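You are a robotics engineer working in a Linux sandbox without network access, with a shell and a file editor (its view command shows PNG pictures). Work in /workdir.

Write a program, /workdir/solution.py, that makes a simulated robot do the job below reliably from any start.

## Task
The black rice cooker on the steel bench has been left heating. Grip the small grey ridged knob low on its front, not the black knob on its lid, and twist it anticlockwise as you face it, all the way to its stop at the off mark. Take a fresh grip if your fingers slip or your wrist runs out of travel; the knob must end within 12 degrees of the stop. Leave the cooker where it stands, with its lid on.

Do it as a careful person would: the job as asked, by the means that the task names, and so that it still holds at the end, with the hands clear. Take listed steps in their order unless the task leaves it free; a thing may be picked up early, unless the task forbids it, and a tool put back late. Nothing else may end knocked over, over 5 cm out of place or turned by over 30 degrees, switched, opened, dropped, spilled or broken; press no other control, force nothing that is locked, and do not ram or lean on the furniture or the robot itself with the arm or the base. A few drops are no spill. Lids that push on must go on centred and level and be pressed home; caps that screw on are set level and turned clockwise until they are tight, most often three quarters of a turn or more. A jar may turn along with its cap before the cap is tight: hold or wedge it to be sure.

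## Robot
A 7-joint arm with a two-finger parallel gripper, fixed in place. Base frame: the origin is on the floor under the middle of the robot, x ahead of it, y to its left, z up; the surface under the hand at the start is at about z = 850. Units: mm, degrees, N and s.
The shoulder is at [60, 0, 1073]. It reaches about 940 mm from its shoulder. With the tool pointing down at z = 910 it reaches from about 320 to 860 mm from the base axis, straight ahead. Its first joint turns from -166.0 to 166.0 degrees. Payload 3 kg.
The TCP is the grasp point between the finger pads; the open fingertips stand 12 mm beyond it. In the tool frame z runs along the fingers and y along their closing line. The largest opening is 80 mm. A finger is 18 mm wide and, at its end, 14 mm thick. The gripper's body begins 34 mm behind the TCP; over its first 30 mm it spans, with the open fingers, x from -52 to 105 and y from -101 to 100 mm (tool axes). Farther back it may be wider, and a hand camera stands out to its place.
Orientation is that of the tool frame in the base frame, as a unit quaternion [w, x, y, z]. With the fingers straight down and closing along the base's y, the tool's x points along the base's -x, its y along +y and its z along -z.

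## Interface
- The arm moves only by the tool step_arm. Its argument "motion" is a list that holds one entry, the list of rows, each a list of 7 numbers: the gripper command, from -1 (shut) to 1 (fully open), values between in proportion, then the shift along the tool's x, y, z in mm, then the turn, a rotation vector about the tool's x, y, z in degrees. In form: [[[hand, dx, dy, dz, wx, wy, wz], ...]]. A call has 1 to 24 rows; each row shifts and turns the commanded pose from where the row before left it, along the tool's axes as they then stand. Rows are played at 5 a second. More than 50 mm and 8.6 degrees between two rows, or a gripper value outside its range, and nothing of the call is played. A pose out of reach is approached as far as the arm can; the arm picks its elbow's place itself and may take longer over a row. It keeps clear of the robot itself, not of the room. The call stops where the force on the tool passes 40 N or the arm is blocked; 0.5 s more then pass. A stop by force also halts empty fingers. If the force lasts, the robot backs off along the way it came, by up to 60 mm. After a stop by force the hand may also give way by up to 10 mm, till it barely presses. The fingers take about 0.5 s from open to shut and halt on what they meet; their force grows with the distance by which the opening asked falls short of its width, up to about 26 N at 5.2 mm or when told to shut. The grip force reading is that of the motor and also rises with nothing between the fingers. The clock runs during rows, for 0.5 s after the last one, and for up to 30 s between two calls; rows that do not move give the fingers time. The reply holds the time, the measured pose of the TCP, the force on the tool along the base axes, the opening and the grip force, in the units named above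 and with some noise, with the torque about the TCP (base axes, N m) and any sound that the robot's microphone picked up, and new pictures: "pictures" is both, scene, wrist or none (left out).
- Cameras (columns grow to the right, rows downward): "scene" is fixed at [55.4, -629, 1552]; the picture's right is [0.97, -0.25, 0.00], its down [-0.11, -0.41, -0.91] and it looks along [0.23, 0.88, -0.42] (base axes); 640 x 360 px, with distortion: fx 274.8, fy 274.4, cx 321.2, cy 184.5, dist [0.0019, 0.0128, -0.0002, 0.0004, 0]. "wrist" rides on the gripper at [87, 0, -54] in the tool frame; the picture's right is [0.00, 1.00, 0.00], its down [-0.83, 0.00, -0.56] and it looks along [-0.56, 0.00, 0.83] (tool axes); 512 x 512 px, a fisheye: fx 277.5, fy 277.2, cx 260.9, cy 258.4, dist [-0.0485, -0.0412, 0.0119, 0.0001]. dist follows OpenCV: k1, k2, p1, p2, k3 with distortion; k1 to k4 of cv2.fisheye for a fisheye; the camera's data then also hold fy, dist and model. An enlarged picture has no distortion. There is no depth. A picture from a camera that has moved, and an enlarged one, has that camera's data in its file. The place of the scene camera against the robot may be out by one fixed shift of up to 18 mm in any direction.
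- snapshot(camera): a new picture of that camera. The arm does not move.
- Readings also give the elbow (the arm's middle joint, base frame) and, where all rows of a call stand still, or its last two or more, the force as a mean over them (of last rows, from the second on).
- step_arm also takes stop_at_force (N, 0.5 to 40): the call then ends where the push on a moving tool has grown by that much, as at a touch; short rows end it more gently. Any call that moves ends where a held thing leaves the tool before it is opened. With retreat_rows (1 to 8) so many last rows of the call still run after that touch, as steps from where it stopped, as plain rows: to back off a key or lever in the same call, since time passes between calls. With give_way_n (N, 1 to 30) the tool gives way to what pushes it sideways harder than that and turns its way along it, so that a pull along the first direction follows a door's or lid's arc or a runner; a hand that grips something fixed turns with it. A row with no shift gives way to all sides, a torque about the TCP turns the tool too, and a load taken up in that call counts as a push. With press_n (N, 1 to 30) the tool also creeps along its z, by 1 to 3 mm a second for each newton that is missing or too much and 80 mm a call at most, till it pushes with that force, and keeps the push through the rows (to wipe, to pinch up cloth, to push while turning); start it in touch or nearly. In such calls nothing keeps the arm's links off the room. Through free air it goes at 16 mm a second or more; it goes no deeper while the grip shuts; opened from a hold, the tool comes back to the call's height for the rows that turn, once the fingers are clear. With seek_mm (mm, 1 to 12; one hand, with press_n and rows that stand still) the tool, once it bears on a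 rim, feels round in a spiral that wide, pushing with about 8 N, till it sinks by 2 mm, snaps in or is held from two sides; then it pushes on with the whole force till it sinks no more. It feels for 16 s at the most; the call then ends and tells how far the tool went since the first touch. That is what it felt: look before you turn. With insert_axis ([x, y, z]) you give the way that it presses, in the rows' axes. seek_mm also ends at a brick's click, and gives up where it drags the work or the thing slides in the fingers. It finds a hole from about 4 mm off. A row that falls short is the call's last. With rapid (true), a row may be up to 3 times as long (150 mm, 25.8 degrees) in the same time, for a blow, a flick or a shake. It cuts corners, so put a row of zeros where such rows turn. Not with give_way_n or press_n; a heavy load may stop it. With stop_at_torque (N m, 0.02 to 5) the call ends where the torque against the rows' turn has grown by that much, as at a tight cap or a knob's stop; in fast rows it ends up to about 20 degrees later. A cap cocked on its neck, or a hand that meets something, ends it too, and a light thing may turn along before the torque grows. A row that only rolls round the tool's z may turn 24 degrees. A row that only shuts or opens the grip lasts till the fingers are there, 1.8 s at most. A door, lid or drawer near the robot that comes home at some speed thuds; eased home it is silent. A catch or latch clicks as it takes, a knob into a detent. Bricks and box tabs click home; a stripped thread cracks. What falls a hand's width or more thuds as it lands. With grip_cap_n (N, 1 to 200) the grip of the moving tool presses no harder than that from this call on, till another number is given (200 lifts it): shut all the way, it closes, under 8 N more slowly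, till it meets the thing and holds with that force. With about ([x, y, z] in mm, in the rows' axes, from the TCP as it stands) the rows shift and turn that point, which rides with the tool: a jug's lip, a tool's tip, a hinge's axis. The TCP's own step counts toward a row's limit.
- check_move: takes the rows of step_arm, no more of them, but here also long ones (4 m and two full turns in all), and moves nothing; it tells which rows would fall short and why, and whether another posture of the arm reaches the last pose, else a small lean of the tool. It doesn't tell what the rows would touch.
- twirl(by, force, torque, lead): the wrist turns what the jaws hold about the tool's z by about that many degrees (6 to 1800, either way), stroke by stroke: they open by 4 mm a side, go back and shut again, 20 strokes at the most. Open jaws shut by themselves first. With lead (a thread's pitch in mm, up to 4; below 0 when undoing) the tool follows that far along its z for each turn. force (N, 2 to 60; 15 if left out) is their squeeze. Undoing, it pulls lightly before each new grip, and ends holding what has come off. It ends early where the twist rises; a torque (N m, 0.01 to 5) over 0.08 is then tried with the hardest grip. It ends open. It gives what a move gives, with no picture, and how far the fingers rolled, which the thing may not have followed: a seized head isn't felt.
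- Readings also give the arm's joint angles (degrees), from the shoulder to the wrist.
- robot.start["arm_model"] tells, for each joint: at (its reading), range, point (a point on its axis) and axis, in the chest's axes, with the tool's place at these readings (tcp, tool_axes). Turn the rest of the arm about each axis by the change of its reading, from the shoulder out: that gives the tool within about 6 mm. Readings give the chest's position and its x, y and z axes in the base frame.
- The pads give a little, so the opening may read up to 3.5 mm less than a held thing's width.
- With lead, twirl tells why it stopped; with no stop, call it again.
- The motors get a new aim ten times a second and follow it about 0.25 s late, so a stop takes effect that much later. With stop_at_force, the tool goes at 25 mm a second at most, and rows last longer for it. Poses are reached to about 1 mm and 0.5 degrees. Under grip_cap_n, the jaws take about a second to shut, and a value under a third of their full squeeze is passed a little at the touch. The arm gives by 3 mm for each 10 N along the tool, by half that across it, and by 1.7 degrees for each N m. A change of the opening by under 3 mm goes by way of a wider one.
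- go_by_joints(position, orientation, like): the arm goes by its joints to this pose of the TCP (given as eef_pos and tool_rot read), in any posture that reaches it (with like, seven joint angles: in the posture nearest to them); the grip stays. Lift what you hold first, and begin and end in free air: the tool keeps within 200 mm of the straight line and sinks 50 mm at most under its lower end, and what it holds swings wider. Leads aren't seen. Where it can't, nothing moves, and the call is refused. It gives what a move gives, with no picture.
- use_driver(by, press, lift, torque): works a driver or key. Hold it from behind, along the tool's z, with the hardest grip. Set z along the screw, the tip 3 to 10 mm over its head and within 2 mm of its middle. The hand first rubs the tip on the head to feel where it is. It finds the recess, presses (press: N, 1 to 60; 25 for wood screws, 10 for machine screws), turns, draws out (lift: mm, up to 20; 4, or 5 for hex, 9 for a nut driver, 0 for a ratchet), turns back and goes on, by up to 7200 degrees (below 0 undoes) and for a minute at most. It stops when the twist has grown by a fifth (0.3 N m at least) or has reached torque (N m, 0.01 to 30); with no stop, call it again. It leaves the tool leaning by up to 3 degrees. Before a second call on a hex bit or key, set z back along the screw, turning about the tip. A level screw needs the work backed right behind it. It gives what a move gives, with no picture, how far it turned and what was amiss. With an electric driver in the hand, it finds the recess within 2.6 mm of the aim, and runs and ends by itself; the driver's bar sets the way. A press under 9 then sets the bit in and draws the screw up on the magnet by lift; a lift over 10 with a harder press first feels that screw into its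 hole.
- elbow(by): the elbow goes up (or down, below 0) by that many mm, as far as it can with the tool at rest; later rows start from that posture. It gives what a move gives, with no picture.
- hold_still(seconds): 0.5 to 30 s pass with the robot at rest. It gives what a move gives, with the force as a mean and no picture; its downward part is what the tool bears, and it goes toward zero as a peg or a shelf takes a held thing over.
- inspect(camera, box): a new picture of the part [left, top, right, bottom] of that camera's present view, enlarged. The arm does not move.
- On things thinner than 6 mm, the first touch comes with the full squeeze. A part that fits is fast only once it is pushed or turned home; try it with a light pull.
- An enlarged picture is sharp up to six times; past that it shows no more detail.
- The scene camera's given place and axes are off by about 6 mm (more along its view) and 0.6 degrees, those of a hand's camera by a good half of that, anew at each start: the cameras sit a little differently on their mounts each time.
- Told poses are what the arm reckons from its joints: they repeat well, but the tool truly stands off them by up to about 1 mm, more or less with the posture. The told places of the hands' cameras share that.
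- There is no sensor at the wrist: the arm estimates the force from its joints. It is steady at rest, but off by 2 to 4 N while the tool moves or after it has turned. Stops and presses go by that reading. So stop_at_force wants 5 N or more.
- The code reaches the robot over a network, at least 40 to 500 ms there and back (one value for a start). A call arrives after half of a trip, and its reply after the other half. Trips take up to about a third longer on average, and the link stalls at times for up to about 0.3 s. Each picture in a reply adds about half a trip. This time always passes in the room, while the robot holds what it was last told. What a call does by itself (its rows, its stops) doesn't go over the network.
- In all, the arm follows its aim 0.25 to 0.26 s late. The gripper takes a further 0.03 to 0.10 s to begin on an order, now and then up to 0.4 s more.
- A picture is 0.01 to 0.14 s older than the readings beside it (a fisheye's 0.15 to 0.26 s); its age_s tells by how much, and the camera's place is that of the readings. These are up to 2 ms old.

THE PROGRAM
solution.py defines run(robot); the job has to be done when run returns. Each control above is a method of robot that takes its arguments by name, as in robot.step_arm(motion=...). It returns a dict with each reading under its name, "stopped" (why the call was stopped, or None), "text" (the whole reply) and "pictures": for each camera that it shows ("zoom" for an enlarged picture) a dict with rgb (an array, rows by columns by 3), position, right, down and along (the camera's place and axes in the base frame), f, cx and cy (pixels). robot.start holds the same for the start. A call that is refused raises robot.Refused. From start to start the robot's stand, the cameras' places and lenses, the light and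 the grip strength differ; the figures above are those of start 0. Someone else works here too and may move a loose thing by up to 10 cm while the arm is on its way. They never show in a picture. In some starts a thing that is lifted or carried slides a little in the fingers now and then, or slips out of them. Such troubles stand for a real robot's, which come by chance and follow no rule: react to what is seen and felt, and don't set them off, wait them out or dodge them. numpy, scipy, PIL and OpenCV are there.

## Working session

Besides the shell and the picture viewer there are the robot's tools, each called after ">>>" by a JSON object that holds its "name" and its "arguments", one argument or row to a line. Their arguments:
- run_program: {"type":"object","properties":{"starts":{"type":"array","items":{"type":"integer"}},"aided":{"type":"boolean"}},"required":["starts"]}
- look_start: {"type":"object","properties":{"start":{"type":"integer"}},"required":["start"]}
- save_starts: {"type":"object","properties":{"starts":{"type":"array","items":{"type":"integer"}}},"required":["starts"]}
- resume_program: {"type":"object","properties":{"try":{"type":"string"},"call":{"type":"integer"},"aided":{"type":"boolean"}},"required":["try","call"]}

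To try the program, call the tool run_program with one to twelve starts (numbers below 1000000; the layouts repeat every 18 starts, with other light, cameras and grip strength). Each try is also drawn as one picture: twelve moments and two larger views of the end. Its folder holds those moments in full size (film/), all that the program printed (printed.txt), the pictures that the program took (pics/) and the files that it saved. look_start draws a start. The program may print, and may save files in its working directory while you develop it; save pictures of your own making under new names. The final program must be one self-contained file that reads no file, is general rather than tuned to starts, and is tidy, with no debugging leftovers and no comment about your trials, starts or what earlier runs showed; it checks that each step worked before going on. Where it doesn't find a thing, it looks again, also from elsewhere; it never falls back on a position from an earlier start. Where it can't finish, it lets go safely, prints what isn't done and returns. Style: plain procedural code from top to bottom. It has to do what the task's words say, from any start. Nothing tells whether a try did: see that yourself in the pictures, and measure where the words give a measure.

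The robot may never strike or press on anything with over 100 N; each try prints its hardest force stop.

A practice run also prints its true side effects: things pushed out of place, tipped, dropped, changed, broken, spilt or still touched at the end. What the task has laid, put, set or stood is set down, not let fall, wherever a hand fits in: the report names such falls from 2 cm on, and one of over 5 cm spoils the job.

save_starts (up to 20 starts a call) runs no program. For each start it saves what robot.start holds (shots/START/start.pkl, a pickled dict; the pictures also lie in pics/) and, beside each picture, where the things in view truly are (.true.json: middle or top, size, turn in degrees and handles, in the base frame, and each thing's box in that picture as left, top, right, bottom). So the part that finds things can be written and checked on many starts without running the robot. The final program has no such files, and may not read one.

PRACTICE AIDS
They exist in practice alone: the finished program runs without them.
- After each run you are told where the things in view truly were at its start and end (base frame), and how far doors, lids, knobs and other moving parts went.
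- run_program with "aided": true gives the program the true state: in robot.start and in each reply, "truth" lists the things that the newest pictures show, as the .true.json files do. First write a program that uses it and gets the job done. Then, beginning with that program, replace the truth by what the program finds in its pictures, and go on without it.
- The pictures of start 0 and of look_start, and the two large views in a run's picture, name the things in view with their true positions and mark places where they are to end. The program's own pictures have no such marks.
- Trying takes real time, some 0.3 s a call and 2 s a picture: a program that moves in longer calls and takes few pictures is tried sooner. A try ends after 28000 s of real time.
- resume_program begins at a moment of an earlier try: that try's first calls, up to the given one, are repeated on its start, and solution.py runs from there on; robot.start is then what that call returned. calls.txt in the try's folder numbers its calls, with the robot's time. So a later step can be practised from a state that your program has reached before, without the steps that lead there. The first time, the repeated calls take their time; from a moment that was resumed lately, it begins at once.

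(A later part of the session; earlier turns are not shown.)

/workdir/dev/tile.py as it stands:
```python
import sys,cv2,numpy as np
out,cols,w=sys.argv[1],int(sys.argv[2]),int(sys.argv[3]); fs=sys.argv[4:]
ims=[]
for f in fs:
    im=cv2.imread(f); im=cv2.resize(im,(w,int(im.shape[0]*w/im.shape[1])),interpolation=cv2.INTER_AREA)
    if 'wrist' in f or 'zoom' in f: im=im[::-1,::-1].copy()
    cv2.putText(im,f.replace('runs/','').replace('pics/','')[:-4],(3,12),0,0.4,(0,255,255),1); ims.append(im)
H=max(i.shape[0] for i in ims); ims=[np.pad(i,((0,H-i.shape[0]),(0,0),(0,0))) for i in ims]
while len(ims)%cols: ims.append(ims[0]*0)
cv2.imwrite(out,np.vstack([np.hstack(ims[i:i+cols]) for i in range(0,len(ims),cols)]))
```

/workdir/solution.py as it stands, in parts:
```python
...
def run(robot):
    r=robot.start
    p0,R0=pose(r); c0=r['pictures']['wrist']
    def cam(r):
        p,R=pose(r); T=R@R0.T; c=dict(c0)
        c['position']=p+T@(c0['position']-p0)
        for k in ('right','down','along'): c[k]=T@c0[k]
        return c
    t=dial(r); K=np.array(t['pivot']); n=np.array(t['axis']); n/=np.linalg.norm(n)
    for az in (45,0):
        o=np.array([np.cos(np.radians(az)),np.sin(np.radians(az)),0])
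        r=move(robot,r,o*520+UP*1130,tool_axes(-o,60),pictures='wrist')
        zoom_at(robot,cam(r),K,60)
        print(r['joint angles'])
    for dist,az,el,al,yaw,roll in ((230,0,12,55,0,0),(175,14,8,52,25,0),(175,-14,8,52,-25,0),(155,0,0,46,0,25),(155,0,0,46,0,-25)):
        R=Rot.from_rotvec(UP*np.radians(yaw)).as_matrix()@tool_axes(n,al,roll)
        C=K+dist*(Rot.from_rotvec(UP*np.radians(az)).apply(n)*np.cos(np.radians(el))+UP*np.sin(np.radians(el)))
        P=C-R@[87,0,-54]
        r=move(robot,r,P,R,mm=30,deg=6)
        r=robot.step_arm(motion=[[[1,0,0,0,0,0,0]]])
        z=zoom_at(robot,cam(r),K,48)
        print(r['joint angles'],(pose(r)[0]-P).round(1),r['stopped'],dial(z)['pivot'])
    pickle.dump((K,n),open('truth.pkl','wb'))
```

>>> {"name": "run_program", "arguments": {
  "starts": [0,1,2,3,4,5,6,7],
  "aided": true
}}

```text
start 0: the program crashed; ended at 3 s after 2 calls; force stops 0; side effects: none; picture: runs/005_start0/film.png
truly, at the start (base frame, mm): rice cooker heat dial middle [823.0, -120.0, 902.0], turned to 70.0 degrees (shut 210.0, open 0.0); used noodle cup middle [620.0, 460.0, 902.0], turned -90.0 degrees; kitchen scale tare button middle [624.0, 575.0, 869.0], slid to -0.0 (shut 0.0, open 2.0)
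truly, at the end (base frame, mm): rice cooker heat dial middle [823.0, -120.0, 902.0], turned to 70.0 degrees (shut 210.0, open 0.0); used noodle cup middle [620.0, 460.0, 902.0], turned -90.0 degrees
truly, parts that move: rice cooker heat dial turns from 210 (shut) to 0 (open) degrees: 70 at the start, 70 to 70 on the way, 70 at the end; kitchen scale tare button slides from 0 (shut) to 2 (open) mm: -0 at the start, -0 to -0 on the way, -0 at the end
Traceback (most recent call last):
  File "solution.py", line 46, in run
    zoom_at(robot,cam(r),K,60)
    ~~~~~~~^^^^^^^^^^^^^^^^^^^
  File "solution.py", line 33, in zoom_at
    return robot.inspect(camera='wrist',box=[int(uv[0]-h),int(uv[1]-h),int(uv[0]+h),int(uv[1]+h)])
           ~~~~~~~~~~~~~^^^^^^^^^^^^^^^^^^^^^^^^^^^^^^^^^^^^^^^^^^^^^^^^^^^^^^^^^^^^^^^^^^^^^^^^^^
Refused: -85 is not a number from 0 to 512

start 1: the program crashed; ended at 6 s after 4 calls; force stops 0; side effects: none; picture: runs/005_start1/film.png
truly, at the start (base frame, mm): rice cooker heat dial middle [737.0, 497.0, 902.0], turned to 70.0 degrees (shut 210.0, open 0.0); used noodle cup middle [184.0, 764.0, 902.0], turned -45.0 degrees
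truly, at the end (base frame, mm): rice cooker heat dial middle [737.0, 497.0, 902.0], turned to 70.0 degrees (shut 210.0, open 0.0); mug middle [783.0, -20.0, 897.0], turned -45.0 degrees
truly, parts that move: rice cooker heat dial turns from 210 (shut) to 0 (open) degrees: 70 at the start, 70 to 70 on the way, 70 at the end
[68.8, -28.5, -18.3, 147.3, -21.9, 31.6, 21.0]
Traceback (most recent call last):
  File "solution.py", line 46, in run
    zoom_at(robot,cam(r),K,60)
    ~~~~~~~^^^^^^^^^^^^^^^^^^^
  File "solution.py", line 33, in zoom_at
    return robot.inspect(camera='wrist',box=[int(uv[0]-h),int(uv[1]-h),int(uv[0]+h),int(uv[1]+h)])
           ~~~~~~~~~~~~~^^^^^^^^^^^^^^^^^^^^^^^^^^^^^^^^^^^^^^^^^^^^^^^^^^^^^^^^^^^^^^^^^^^^^^^^^^
Refused: 539 is not a number from 0 to 512

start 2: the program crashed; ended at 5 s after 4 calls; force stops 0; side effects: none; picture: runs/005_start2/film.png
truly, at the start (base frame, mm): rice cooker heat dial middle [737.0, 426.0, 902.0], turned to 70.0 degrees (shut 210.0, open 0.0)
truly, at the end (base frame, mm): rice cooker heat dial middle [737.0, 426.0, 902.0], turned to 70.0 degrees (shut 210.0, open 0.0); mug middle [783.0, -90.0, 897.0], turned -45.0 degrees
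truly, parts that move: rice cooker heat dial turns from 210 (shut) to 0 (open) degrees: 70 at the start, 70 to 70 on the way, 70 at the end
[54.2, -27.5, -3.8, 148.1, -9.0, 29.7, 11.7]
Traceback (most recent call last):
  File "solution.py", line 46, in run
    zoom_at(robot,cam(r),K,60)
    ~~~~~~~^^^^^^^^^^^^^^^^^^^
  File "solution.py", line 33, in zoom_at
    return robot.inspect(camera='wrist',box=[int(uv[0]-h),int(uv[1]-h),int(uv[0]+h),int(uv[1]+h)])
           ~~~~~~~~~~~~~^^^^^^^^^^^^^^^^^^^^^^^^^^^^^^^^^^^^^^^^^^^^^^^^^^^^^^^^^^^^^^^^^^^^^^^^^^
Refused: 523 is not a number from 0 to 512

start 3: the program crashed; ended at 7 s after 4 calls; force stops 0; side effects: none; picture: runs/005_start3/film.png
truly, at the start (base frame, mm): rice cooker heat dial middle [702.0, 462.0, 902.0], turned to 70.0 degrees (shut 210.0, open 0.0); mug middle [748.0, -55.0, 897.0], turned -45.0 degrees; used steel cup middle [905.0, -14.0, 889.0], turned -45.0 degrees; mug middle [905.0, 128.0, 897.0], turned -25.0 degrees
truly, at the end (base frame, mm): rice cooker heat dial middle [702.0, 462.0, 902.0], turned to 70.0 degrees (shut 210.0, open 0.0); mug middle [748.0, -55.0, 897.0], turned -45.0 degrees
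truly, parts that move: rice cooker heat dial turns from 210 (shut) to 0 (open) degrees: 70 at the start, 70 to 70 on the way, 70 at the end
[28.4, -29.2, 22.1, 147.8, 15.6, 30.3, -5.5]
Traceback (most recent call last):
  File "solution.py", line 46, in run
    zoom_at(robot,cam(r),K,60)
    ~~~~~~~^^^^^^^^^^^^^^^^^^^
  File "solution.py", line 33, in zoom_at
    return robot.inspect(camera='wrist',box=[int(uv[0]-h),int(uv[1]-h),int(uv[0]+h),int(uv[1]+h)])
           ~~~~~~~~~~~~~^^^^^^^^^^^^^^^^^^^^^^^^^^^^^^^^^^^^^^^^^^^^^^^^^^^^^^^^^^^^^^^^^^^^^^^^^^
Refused: 538 is not a number from 0 to 512

start 4: the program crashed; ended at 4 s after 2 calls; force stops 0; side effects: none; picture: runs/005_start4/film.png
truly, at the start (base frame, mm): rice cooker heat dial middle [823.0, -120.0, 902.0], turned to 70.0 degrees (shut 210.0, open 0.0); mug middle [490.0, -518.0, 897.0], turned -90.0 degrees; rice cooker lid middle [953.0, -120.0, 1065.0], turned -90.0 degrees; rice cooker middle [953.0, -120.0, 945.0], turned -90.0 degrees; mug middle [730.0, -500.0, 897.0], turned -70.0 degrees
truly, at the end (base frame, mm): rice cooker heat dial middle [823.0, -120.0, 902.0], turned to 70.0 degrees (shut 210.0, open 0.0); used noodle cup middle [620.0, 460.0, 902.0], turned -90.0 degrees
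truly, parts that move: rice cooker heat dial turns from 210 (shut) to 0 (open) degrees: 70 at the start, 70 to 70 on the way, 70 at the end
Traceback (most recent call last):
  File "solution.py", line 46, in run
    zoom_at(robot,cam(r),K,60)
    ~~~~~~~^^^^^^^^^^^^^^^^^^^
  File "solution.py", line 33, in zoom_at
    return robot.inspect(camera='wrist',box=[int(uv[0]-h),int(uv[1]-h),int(uv[0]+h),int(uv[1]+h)])
           ~~~~~~~~~~~~~^^^^^^^^^^^^^^^^^^^^^^^^^^^^^^^^^^^^^^^^^^^^^^^^^^^^^^^^^^^^^^^^^^^^^^^^^^
Refused: -85 is not a number from 0 to 512

start 5: the program crashed; ended at 7 s after 4 calls; force stops 0; side effects: none; picture: runs/005_start5/film.png
truly, at the start (base frame, mm): rice cooker heat dial middle [737.0, 497.0, 902.0], turned to 70.0 degrees (shut 210.0, open 0.0); mug middle [783.0, -20.0, 897.0], turned -45.0 degrees
truly, at the end (base frame, mm): rice cooker heat dial middle [737.0, 497.0, 902.0], turned to 70.0 degrees (shut 210.0, open 0.0); mug middle [783.0, -20.0, 897.0], turned -45.0 degrees
truly, parts that move: rice cooker heat dial turns from 210 (shut) to 0 (open) degrees: 70 at the start, 70 to 70 on the way, 70 at the end
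[33.3, -28.4, 17.2, 147.8, 10.2, 30.1, -1.8]
Traceback (most recent call last):
  File "solution.py", line 46, in run
    zoom_at(robot,cam(r),K,60)
    ~~~~~~~^^^^^^^^^^^^^^^^^^^
  File "solution.py", line 33, in zoom_at
    return robot.inspect(camera='wrist',box=[int(uv[0]-h),int(uv[1]-h),int(uv[0]+h),int(uv[1]+h)])
           ~~~~~~~~~~~~~^^^^^^^^^^^^^^^^^^^^^^^^^^^^^^^^^^^^^^^^^^^^^^^^^^^^^^^^^^^^^^^^^^^^^^^^^^
Refused: 539 is not a number from 0 to 512

start 6: the program crashed; ended at 5 s after 4 calls; force stops 0; side effects: none; picture: runs/005_start6/film.png
truly, at the start (base frame, mm): rice cooker heat dial middle [737.0, 426.0, 902.0], turned to 70.0 degrees (shut 210.0, open 0.0); mug middle [783.0, -90.0, 897.0], turned -45.0 degrees
truly, at the end (base frame, mm): rice cooker heat dial middle [737.0, 426.0, 902.0], turned to 70.0 degrees (shut 210.0, open 0.0); mug middle [783.0, -90.0, 897.0], turned -45.0 degrees
truly, parts that move: rice cooker heat dial turns from 210 (shut) to 0 (open) degrees: 70 at the start, 70 to 70 on the way, 70 at the end
[42.4, -27.7, 8.1, 148.2, 1.7, 29.2, 4.4]
Traceback (most recent call last):
  File "solution.py", line 46, in run
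    zoom_at(robot,cam(r),K,60)
    ~~~~~~~^^^^^^^^^^^^^^^^^^^
  File "solution.py", line 33, in zoom_at
    return robot.inspect(camera='wrist',box=[int(uv[0]-h),int(uv[1]-h),int(uv[0]+h),int(uv[1]+h)])
           ~~~~~~~~~~~~~^^^^^^^^^^^^^^^^^^^^^^^^^^^^^^^^^^^^^^^^^^^^^^^^^^^^^^^^^^^^^^^^^^^^^^^^^^
Refused: 521 is not a number from 0 to 512

start 7: the program crashed; ended at 6 s after 4 calls; force stops 0; side effects: none; picture: runs/005_start7/film.png
truly, at the start (base frame, mm): rice cooker heat dial middle [702.0, 462.0, 902.0], turned to 70.0 degrees (shut 210.0, open 0.0); mug middle [748.0, -55.0, 897.0], turned -45.0 degrees
truly, at the end (base frame, mm): rice cooker heat dial middle [702.0, 462.0, 902.0], turned to 70.0 degrees (shut 210.0, open 0.0); mug middle [748.0, -55.0, 897.0], turned -45.0 degrees
truly, parts that move: rice cooker heat dial turns from 210 (shut) to 0 (open) degrees: 70 at the start, 70 to 70 on the way, 70 at the end
[26.3, -29.7, 24.2, 147.6, 17.4, 30.6, -7.1]
Traceback (most recent call last):
  File "solution.py", line 46, in run
    zoom_at(robot,cam(r),K,60)
    ~~~~~~~^^^^^^^^^^^^^^^^^^^
  File "solution.py", line 33, in zoom_at
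    return robot.inspect(camera='wrist',box=[int(uv[0]-h),int(uv[1]-h),int(uv[0]+h),int(uv[1]+h)])
           ~~~~~~~~~~~~~^^^^^^^^^^^^^^^^^^^^^^^^^^^^^^^^^^^^^^^^^^^^^^^^^^^^^^^^^^^^^^^^^^^^^^^^^^
Refused: 539 is not a number from 0 to 512
```

```bash
cd /workdir; sed -i "s/    return robot.inspect(camera='wrist'/    uv=np.clip(uv,h,512-h)\n&/; s/for az in (45,0):/for az in (15,):/" solution.py
```

```text
(no output)
```

>>> {"name": "run_program", "arguments": {
  "starts": [0,1,2,3,4],
  "aided": true
}}

```text
start 0: the program ran to its end; ended at 24 s after 17 calls; force stops 0; side effects: none; picture: runs/006_start0/film.png
truly, at the start (base frame, mm): rice cooker heat dial middle [823.0, -120.0, 902.0], turned to 70.0 degrees (shut 210.0, open 0.0); used noodle cup middle [620.0, 460.0, 902.0], turned -90.0 degrees; kitchen scale tare button middle [624.0, 575.0, 869.0], slid to -0.0 (shut 0.0, open 2.0)
truly, at the end (base frame, mm): rice cooker heat dial middle [823.0, -120.0, 902.0], turned to 70.0 degrees (shut 210.0, open 0.0); rice cooker middle [953.0, -120.0, 945.0], turned -90.0 degrees; rice cooker lid middle [953.0, -120.0, 1065.0], turned -90.0 degrees; rice cooker cord middle [1102.0, -149.0, 910.0]; kettle base middle [960.0, -412.0, 861.0], turned -90.0 degrees; kettle switch middle [863.0, -468.0, 888.0], turned to 0.0 degrees (shut 0.0, open 14.0); kettle middle [960.0, -444.0, 964.0], turned -90.0 degrees; rice cooker plug middle [1134.0, -170.0, 1080.0], turned -90.0 degrees; measuring jug middle [1010.0, 185.0, 922.0], turned -90.0 degrees; cereal bowl middle [850.0, 300.0, 884.0], turned -90.0 degrees
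truly, parts that move: rice cooker heat dial turns from 210 (shut) to 0 (open) degrees: 70 at the start, 70 to 70 on the way, 70 at the end; kitchen scale tare button slides from 0 (shut) to 2 (open) mm: -0 at the start, -0 to -0 on the way, -0 at the end; kettle switch turns from 0 (shut) to 14 (open) degrees: 0 at the start, 0 to 0 on the way, 0 at the end; kettle lid turns from 0 (shut) to 82 (open) degrees: -0 at the start, -0 to -0 on the way, -0 at the end
[28.5, -31.4, -11.6, 150.8, -14.0, 30.5, 12.0]
[23.5, 23.6, -31.0, 118.6, 67.6, 13.8, -64.2] [-1.4 -0.3 -1.3] None [833.0, -120.0, 902.0]
[10.1, 30.3, -23.2, 106.0, 73.2, 31.8, -92.5] [ 0.2 -0.1  0.4] None [833.0, -120.0, 902.0]
[36.9, 40.9, -44.3, 109.8, 62.3, 8.3, -26.0] [-0.4  0.2 -0.3] None [833.0, -120.0, 902.0]
[13.7, 39.4, -14.8, 107.8, 51.3, -16.6, -59.5] [ 0.4 -0.3  0.3] None [833.0, -120.0, 902.0]
[-48.4, 41.9, 44.9, 105.9, 52.2, 5.6, -61.9] [-0.2  0.  -0.1] None [833.0, -120.0, 902.0]

start 1: the program ran to its end; ended at 21 s after 17 calls; force stops 0; side effects: none; picture: runs/006_start1/film.png
truly, at the start (base frame, mm): rice cooker heat dial middle [737.0, 497.0, 902.0], turned to 70.0 degrees (shut 210.0, open 0.0); used noodle cup middle [184.0, 764.0, 902.0], turned -45.0 degrees
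truly, at the end (base frame, mm): rice cooker heat dial middle [737.0, 497.0, 902.0], turned to 70.0 degrees (shut 210.0, open 0.0); rice cooker middle [829.0, 589.0, 945.0], turned -45.0 degrees; rice cooker lid middle [830.0, 589.0, 1065.0], turned -45.0 degrees; kettle base middle [1041.0, 387.0, 861.0], turned -45.0 degrees; kettle switch middle [1012.0, 280.0, 888.0], turned to 0.0 degrees (shut 0.0, open 14.0); kettle middle [1063.0, 365.0, 964.0], turned -45.0 degrees; mug middle [940.0, 163.0, 897.0], turned -25.0 degrees; kettle lid middle [1044.0, 385.0, 1065.0], turned to -0.0 degrees (shut 0.0, open 82.0); rice cooker plug middle [993.0, 682.0, 1080.0], turned -45.0 degrees; measuring jug middle [654.0, 845.0, 922.0], turned -45.0 degrees; cereal bowl middle [460.0, 813.0, 884.0], turned -45.0 degrees
truly, parts that move: rice cooker heat dial turns from 210 (shut) to 0 (open) degrees: 70 at the start, 70 to 70 on the way, 70 at the end; kettle switch turns from 0 (shut) to 14 (open) degrees: 0 at the start, 0 to 0 on the way, 0 at the end; kettle lid turns from 0 (shut) to 82 (open) degrees: -0 at the start, -0 to -0 on the way, -0 at the end
[51.0, -35.9, -33.1, 148.9, -35.6, 36.1, 27.2]
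[56.7, 31.3, -21.1, 105.4, 52.7, 15.6, -50.5] [ 0.8 -0.7  0.2] None [745.0, 504.0, 902.0]
[42.1, 38.9, -9.4, 90.4, 58.9, 30.6, -80.9] [0.3 0.2 0.1] None [745.0, 504.0, 902.0]
[73.5, 48.6, -41.2, 95.2, 47.5, 13.7, -10.6] [-0.2  0.3 -0.2] None [745.0, 504.0, 902.0]
[64.1, 50.2, -27.4, 93.6, 39.7, -5.3, -42.1] [0.6 0.1 0. ] None [745.0, 504.0, 902.0]
[17.8, 45.1, 22.0, 88.0, 58.1, 16.5, -58.5] [-0.3  0.3  0.7] None [745.0, 504.0, 902.0]

start 2: the program ran to its end; ended at 17 s after 17 calls; force stops 0; side effects: none; picture: runs/006_start2/film.png
truly, at the start (base frame, mm): rice cooker heat dial middle [737.0, 426.0, 902.0], turned to 70.0 degrees (shut 210.0, open 0.0)
truly, at the end (base frame, mm): rice cooker heat dial middle [737.0, 426.0, 902.0], turned to 70.0 degrees (shut 210.0, open 0.0); rice cooker middle [829.0, 519.0, 945.0], turned -45.0 degrees; rice cooker lid middle [829.0, 519.0, 1065.0], turned -45.0 degrees; kettle base middle [1041.0, 317.0, 861.0], turned -45.0 degrees; kettle middle [1063.0, 295.0, 964.0], turned -45.0 degrees; kettle lid middle [1044.0, 315.0, 1065.0], turned to -0.0 degrees (shut 0.0, open 82.0); rice cooker plug middle [993.0, 611.0, 1080.0], turned -45.0 degrees; measuring jug middle [653.0, 775.0, 922.0], turned -45.0 degrees; cereal bowl middle [459.0, 743.0, 884.0], turned -45.0 degrees
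truly, parts that move: rice cooker heat dial turns from 210 (shut) to 0 (open) degrees: 70 at the start, 70 to 70 on the way, 70 at the end; kettle switch turns from 0 (shut) to 14 (open) degrees: 0 at the start, 0 to 0 on the way, 0 at the end; kettle lid turns from 0 (shut) to 82 (open) degrees: -0 at the start, -0 to -0 on the way, -0 at the end
[36.0, -32.3, -19.1, 150.2, -21.1, 32.0, 17.0]
[48.0, 24.9, -15.5, 113.3, 57.1, 13.7, -61.6] [ 0.3  0.7 -0.8] None [744.0, 434.0, 902.0]
[35.1, 32.5, -6.3, 99.7, 60.5, 30.6, -88.6] [-0.4 -0.6  0.9] None [744.0, 434.0, 902.0]
[67.4, 39.9, -35.2, 104.8, 51.5, 8.2, -23.3] [-0.2 -0.1 -0.1] None [744.0, 434.0, 902.0]
[49.5, 41.4, -12.2, 104.3, 37.8, -14.9, -52.3] [0.2 1.  0.3] None [744.0, 434.0, 902.0]
[-3.0, 44.6, 39.6, 98.7, 44.8, 12.5, -57.1] [ 0.9 -0.2 -0.5] None [744.0, 434.0, 902.0]

start 3: the program ran to its end; ended at 23 s after 17 calls; force stops 0; side effects: none; picture: runs/006_start3/film.png
truly, at the start (base frame, mm): rice cooker heat dial middle [702.0, 462.0, 902.0], turned to 70.0 degrees (shut 210.0, open 0.0); mug middle [748.0, -55.0, 897.0], turned -45.0 degrees; used steel cup middle [905.0, -14.0, 889.0], turned -45.0 degrees; mug middle [905.0, 128.0, 897.0], turned -25.0 degrees
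truly, at the end (base frame, mm): rice cooker heat dial middle [702.0, 462.0, 902.0], turned to 70.0 degrees (shut 210.0, open 0.0); rice cooker middle [794.0, 554.0, 945.0], turned -45.0 degrees; rice cooker lid middle [794.0, 554.0, 1065.0], turned -45.0 degrees; kettle base middle [1005.0, 353.0, 861.0], turned -45.0 degrees; kettle switch middle [976.0, 245.0, 888.0], turned to 0.0 degrees (shut 0.0, open 14.0); kettle middle [1028.0, 330.0, 964.0], turned -45.0 degrees; mug middle [905.0, 128.0, 897.0], turned -25.0 degrees; kettle lid middle [1008.0, 350.0, 1065.0], turned to -0.0 degrees (shut 0.0, open 82.0); rice cooker plug middle [957.0, 647.0, 1080.0], turned -45.0 degrees; measuring jug middle [618.0, 810.0, 922.0], turned -45.0 degrees; cereal bowl middle [424.0, 778.0, 884.0], turned -45.0 degrees
truly, parts that move: rice cooker heat dial turns from 210 (shut) to 0 (open) degrees: 70 at the start, 70 to 70 on the way, 70 at the end; kettle switch turns from 0 (shut) to 14 (open) degrees: 0 at the start, 0 to 0 on the way, 0 at the end; kettle lid turns from 0 (shut) to 82 (open) degrees: -0 at the start, -0 to -0 on the way, -0 at the end
[9.6, -30.9, 7.6, 150.7, 5.2, 30.2, -1.7]
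[19.6, 22.5, 16.5, 120.9, 15.3, 2.9, -27.0] [-0.1  0.2  2. ] None [709.0, 469.0, 902.0]
[-1.7, 37.6, 39.3, 107.6, 12.6, 13.1, -56.0] [-0.2  0.6 -0.3] None [709.0, 469.0, 902.0]
[63.5, 34.8, -28.1, 111.0, 18.8, 2.0, 6.1] [ 0.1 -0.4 -0.1] None [709.0, 469.0, 902.0]
[64.6, 42.0, -30.6, 109.9, 3.8, -13.0, -10.2] [-0.   0.6  0.2] None [709.0, 469.0, 902.0]
[-14.5, 54.1, 53.0, 106.0, -8.5, 2.0, -15.1] [-0.  -0.5 -0.6] None [709.0, 469.0, 902.0]

start 4: the program ran to its end; ended at 20 s after 17 calls; force stops 0; side effects: none; picture: runs/006_start4/film.png
truly, at the start (base frame, mm): rice cooker heat dial middle [823.0, -120.0, 902.0], turned to 70.0 degrees (shut 210.0, open 0.0); mug middle [490.0, -518.0, 897.0], turned -90.0 degrees; rice cooker lid middle [953.0, -120.0, 1065.0], turned -90.0 degrees; rice cooker middle [953.0, -120.0, 945.0], turned -90.0 degrees; mug middle [730.0, -500.0, 897.0], turned -70.0 degrees
truly, at the end (base frame, mm): rice cooker heat dial middle [823.0, -120.0, 902.0], turned to 70.0 degrees (shut 210.0, open 0.0); rice cooker middle [953.0, -120.0, 945.0], turned -90.0 degrees; rice cooker lid middle [953.0, -120.0, 1065.0], turned -90.0 degrees; rice cooker cord middle [1102.0, -149.0, 910.0]; kettle base middle [960.0, -412.0, 861.0], turned -90.0 degrees; kettle switch middle [863.0, -467.0, 888.0], turned to 0.0 degrees (shut 0.0, open 14.0); kettle middle [960.0, -443.0, 964.0], turned -90.0 degrees; mug middle [730.0, -500.0, 897.0], turned -70.0 degrees; rice cooker plug middle [1134.0, -170.0, 1080.0], turned -90.0 degrees; measuring jug middle [1010.0, 185.0, 922.0], turned -90.0 degrees; cereal bowl middle [850.0, 300.0, 884.0], turned -90.0 degrees
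truly, parts that move: rice cooker heat dial turns from 210 (shut) to 0 (open) degrees: 70 at the start, 70 to 70 on the way, 70 at the end; kettle switch turns from 0 (shut) to 14 (open) degrees: 0 at the start, 0 to 0 on the way, 0 at the end; kettle lid turns from 0 (shut) to 82 (open) degrees: -0 at the start, -0 to -0 on the way, -0 at the end
[28.1, -31.4, -11.3, 150.8, -13.2, 30.5, 11.6]
[21.4, 23.2, -28.6, 118.6, 66.4, 12.7, -63.9] [-0.1 -0.1 -0.9] None [833.0, -120.0, 902.0]
[7.9, 29.7, -20.6, 106.2, 72.2, 30.9, -92.4] [-0.3 -0.3  0.6] None [833.0, -120.0, 902.0]
[36.9, 40.9, -44.6, 109.9, 59.6, 8.8, -23.6] [-0.  -0.1 -0.3] None [833.0, -120.0, 902.0]
[14.7, 39.4, -16.3, 108.5, 48.5, -16.4, -56.3] [0.4 0.2 0. ] None [833.0, -120.0, 902.0]
[-52.5, 44.6, 49.5, 107.3, 44.1, 2.9, -57.3] [-0.4  0.4  0. ] None [833.0, -120.0, 902.0]
```

```bash
cd /workdir; python dev/tile.py dev/t.png 7 270 $(for s in 0 1 2 3 4; do ls runs/006_start$s/pics/*.png | grep -v 000_; done)
```

```text
(no output)
```

View /workdir/dev/t.png

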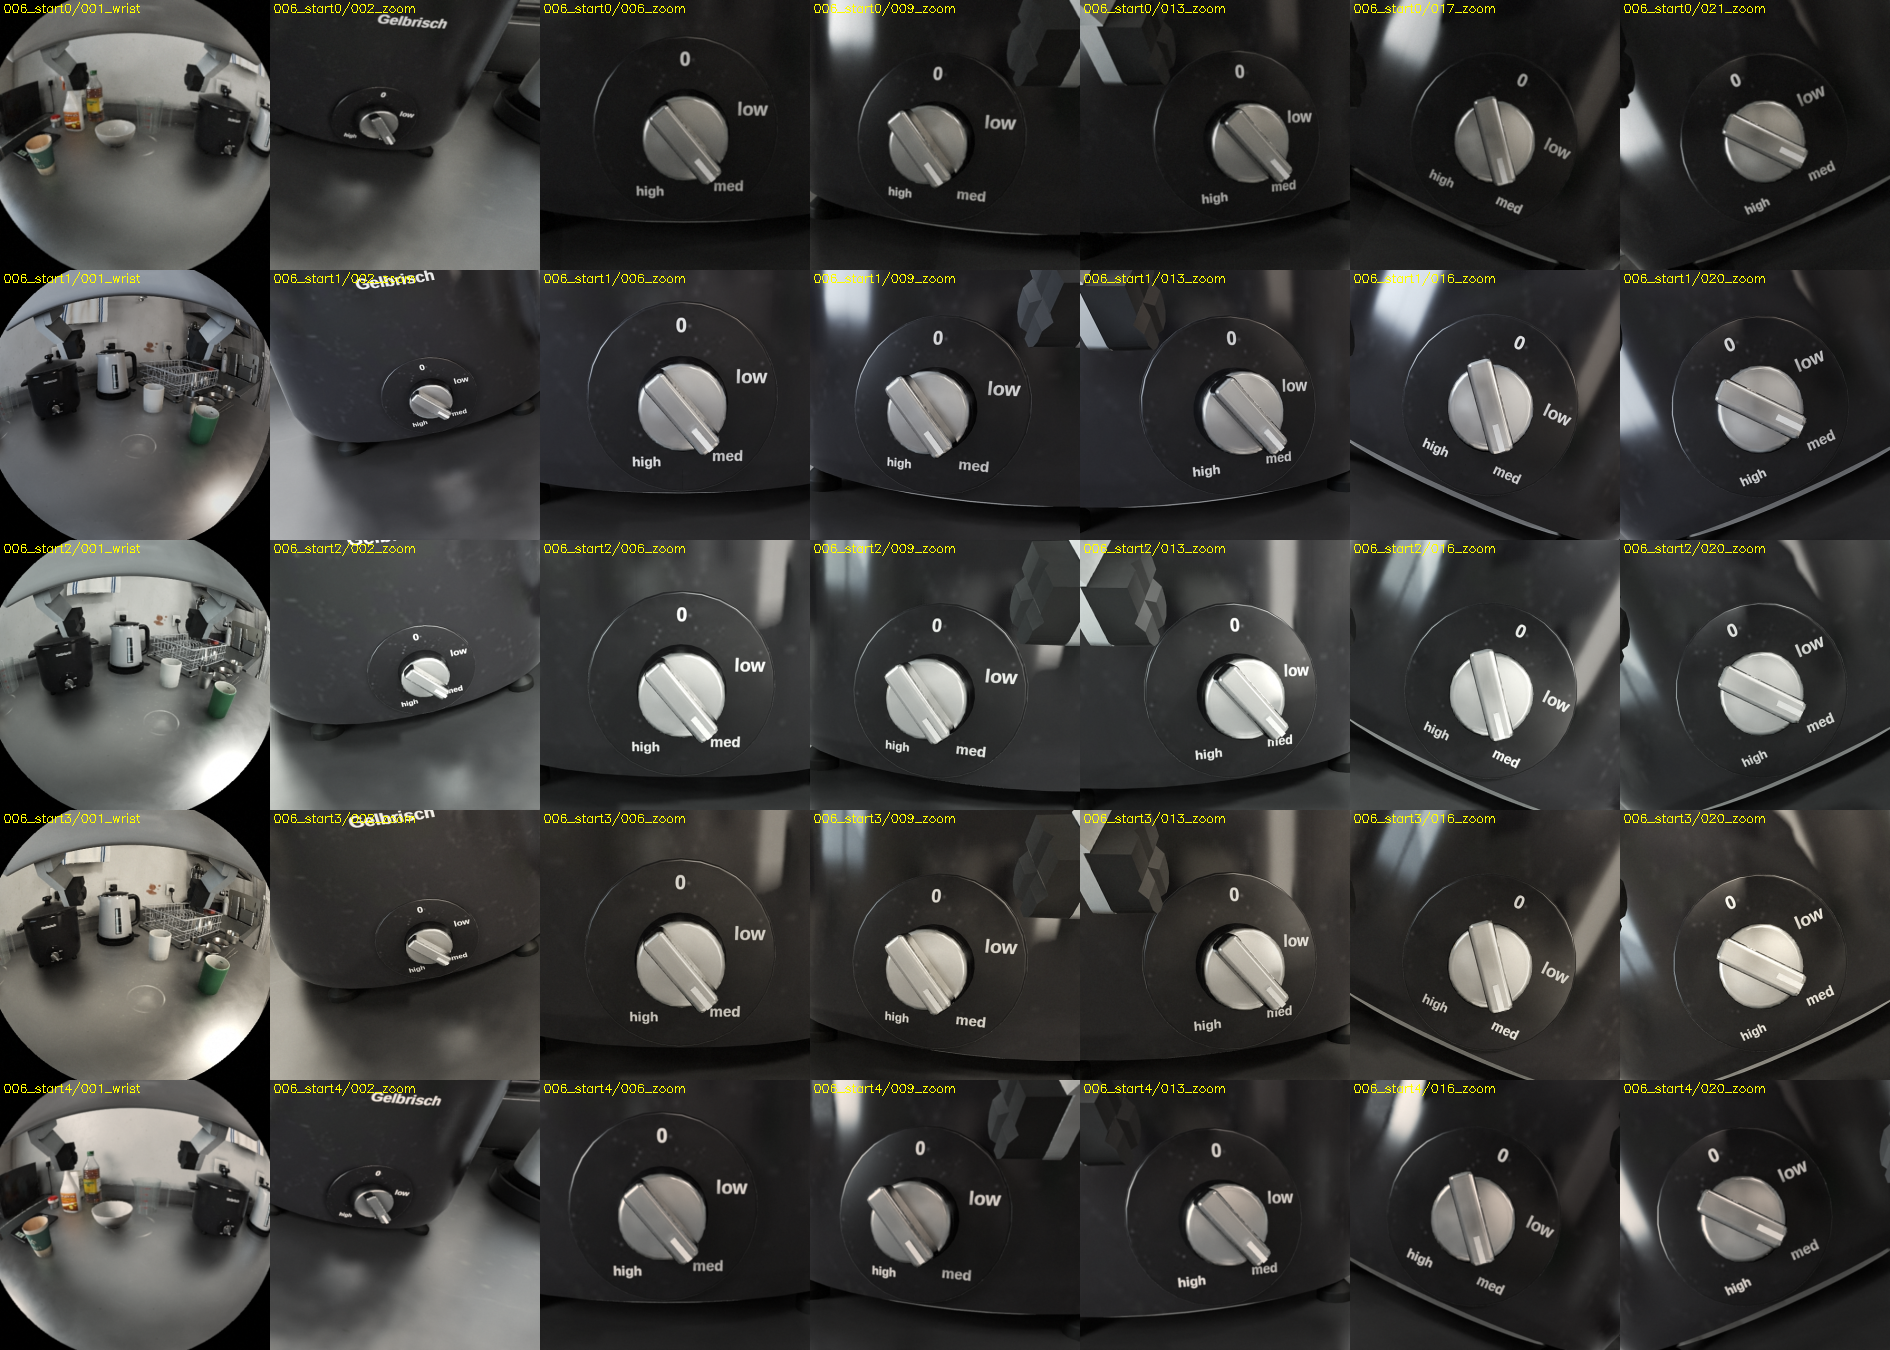

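```bash
cd /workdir; cat > dev/data.py <<'E'
import json,glob,pickle,numpy as np,cv2
def load(f):
    c={k:(np.array(v) if isinstance(v,list) else v) for k,v in json.load(open(f[:-3]+'json')).items()}
    c['rgb']=cv2.imread(f)[...,::-1].copy(); return c
def truth(s):
    t=[x for c in('scene','wrist') for x in json.load(open(f'shots/{s%18}/pics/000_{c}.true.json'))['things'] if 'dial' in x['name']][0]
    n=np.array(t['axis']); return np.array(t['pivot']),n/np.linalg.norm(n)
E
cat > dev/model.py <<'E'
import sys; sys.path.insert(0,'dev')
from data import *
from scipy.optimize import least_squares
from scipy.spatial.transform import Rotation as Rot
UP=np.array([0,0,1.])
def proj(c,P,m=np.zeros(6)):
    A=np.column_stack([c['right'],c['down'],c['along']])
    q=((P-c['position'])@A-m[:3])@Rot.from_rotvec(m[3:],degrees=True).as_matrix()
    return q[...,:2]/q[...,2:]*c['f']+[c['cx'],c['cy']]
def rect(c,K,n,h=45,s=8,m=np.zeros(6)):
    g=np.arange(-h*s,h*s+1)/s; U,V=np.meshgrid(g,-g)
    uv=proj(c,K+U[...,None]*np.cross(UP,n)+V[...,None]*UP,m).astype('f')
    return cv2.remap(c['rgb'].mean(2).astype('f'),uv[...,0],uv[...,1],1),U,V
guess=np.array([[0,28],[26,9.5],[17,-20],[-13,-22.]])
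obs=[];C={}
for s in range(5):
    K,n=truth(s)
    for j,f in enumerate(sorted(glob.glob(f'runs/006_start{s}/pics/*zoom.png'))[1:]):
        c=load(f);C[s,j]=c; im,U,V=rect(c,K,n)
        bg=np.median(im); th=bg+0.4*(np.percentile(im[200:-200,200:-200],85)-bg)
        b=(im>th).astype('u1'); N,L,st,ce=cv2.connectedComponentsWithStats(cv2.morphologyEx(b,cv2.MORPH_CLOSE,np.ones((5,9))))
        for i in range(1,N):
            x,y,w,h,a=st[i]
            if 2<w/8<14 and 3<h/8<7:
                cc=np.array([(x+w/2-.5)/8-45,45-(y+h/2-.5)/8]); k=np.linalg.norm(guess-cc,axis=1).argmin()
                if np.linalg.norm(guess[k]-cc)<8 and not (k==2 and j in(0,2)):
                    sl=np.s_[y-5:y+h+5,x-5:x+w+5]; p=im[sl]; lo,hi=np.percentile(p,[20,97]); W=np.clip((p-lo)/(hi-lo)-.25,0,.5)
                    ce=np.array([(W*U[sl]).sum(),(W*V[sl]).sum()])/W.sum()
                    obs.append((s,j,k,proj(c,K+ce[0]*np.cross(UP,n)+ce[1]*UP),w/8,h/8,cc-ce))
for k in range(4): print(k,len([o for o in obs if o[2]==k]),np.median([[o[4],o[5],*o[6]] for o in obs if o[2]==k],0))
T=[truth(s) for s in range(5)]
def un(x,s):
    y=x[8+10*s:18+10*s]; K,n=T[s]; return K+y[:3]@np.array([np.cross(UP,n),UP,n]),Rot.from_rotvec(UP*y[3],degrees=True).apply(n),y[4:]
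def res(x):
    L=x[:8].reshape(4,2); r=[]
    for s,j,k,uv,*_ in obs:
        K,n,m=un(x,s);c=C[s,j]
        r+=list((proj(c,K+L[k,0]*np.cross(UP,n)+L[k,1]*UP,m)-uv)*np.linalg.norm(K-c['position'])/c['f']/.1)
    for s in range(5):
        y=x[8+10*s:18+10*s]; r+=list(y/[30,30,30,30,3,3,3,.3,.3,.3])
    return np.array(r)
o=least_squares(res,np.r_[guess.ravel(),np.zeros(50)]); x=o.x
np.set_printoptions(suppress=True,precision=2,linewidth=150)
print(x[:8].reshape(4,2)); print(x[8:].reshape(5,10)); print('rms',o.fun[:-50].std()*.1,abs(o.fun[:-50]).max()*.1)
rows=[]
for d in (0,11,21):
    row=[]
    for j in range(5):
        K,n,m=un(x,1); im=rect(C[1,j],K+n*d,n,h=22 if d else 44,s=8 if d else 4,m=m)[0]; im=cv2.cvtColor(im.astype('u1'),cv2.COLOR_GRAY2BGR)
        im[16::40,::3]=(0,0,255); im[::3,16::40]=(0,0,255); row.append(im)
    rows.append(np.hstack(row))
cv2.imwrite('dev/t.png',np.vstack(rows))
E
python dev/model.py
```

```text
0 25 [ 3.75        5.25        0.00638048 -0.01669847]
1 25 [11.5         5.5         0.25953776  0.49498586]
2 15 [11.625       4.625      -0.28966783  0.4115314 ]
3 25 [10.875       5.25        0.0683284  -0.06331722]
[[  4.11  19.72]
 [ 29.73   1.04]
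 [ 22.   -29.13]
 [ -9.68 -31.33]]
[[-4.31  6.75  1.41 -0.24  2.84 -3.89 -4.98  0.32  0.35 -0.19]
 [-4.82  7.21  1.62  0.36  1.79 -2.59  3.02  0.25  0.53  0.2 ]
 [-3.2   7.04  0.47 -0.15  1.62  2.54  0.25  0.06  0.19 -0.31]
 [-5.02  7.81  0.68  0.11  4.53  2.96  0.93  0.01 -0.31 -0.31]
 [-3.79  7.35  1.12 -0.48 -4.21 -2.87  1.44  0.13 -0.04  0.23]]
rms 0.0864399903793023 0.2653270533221363
```

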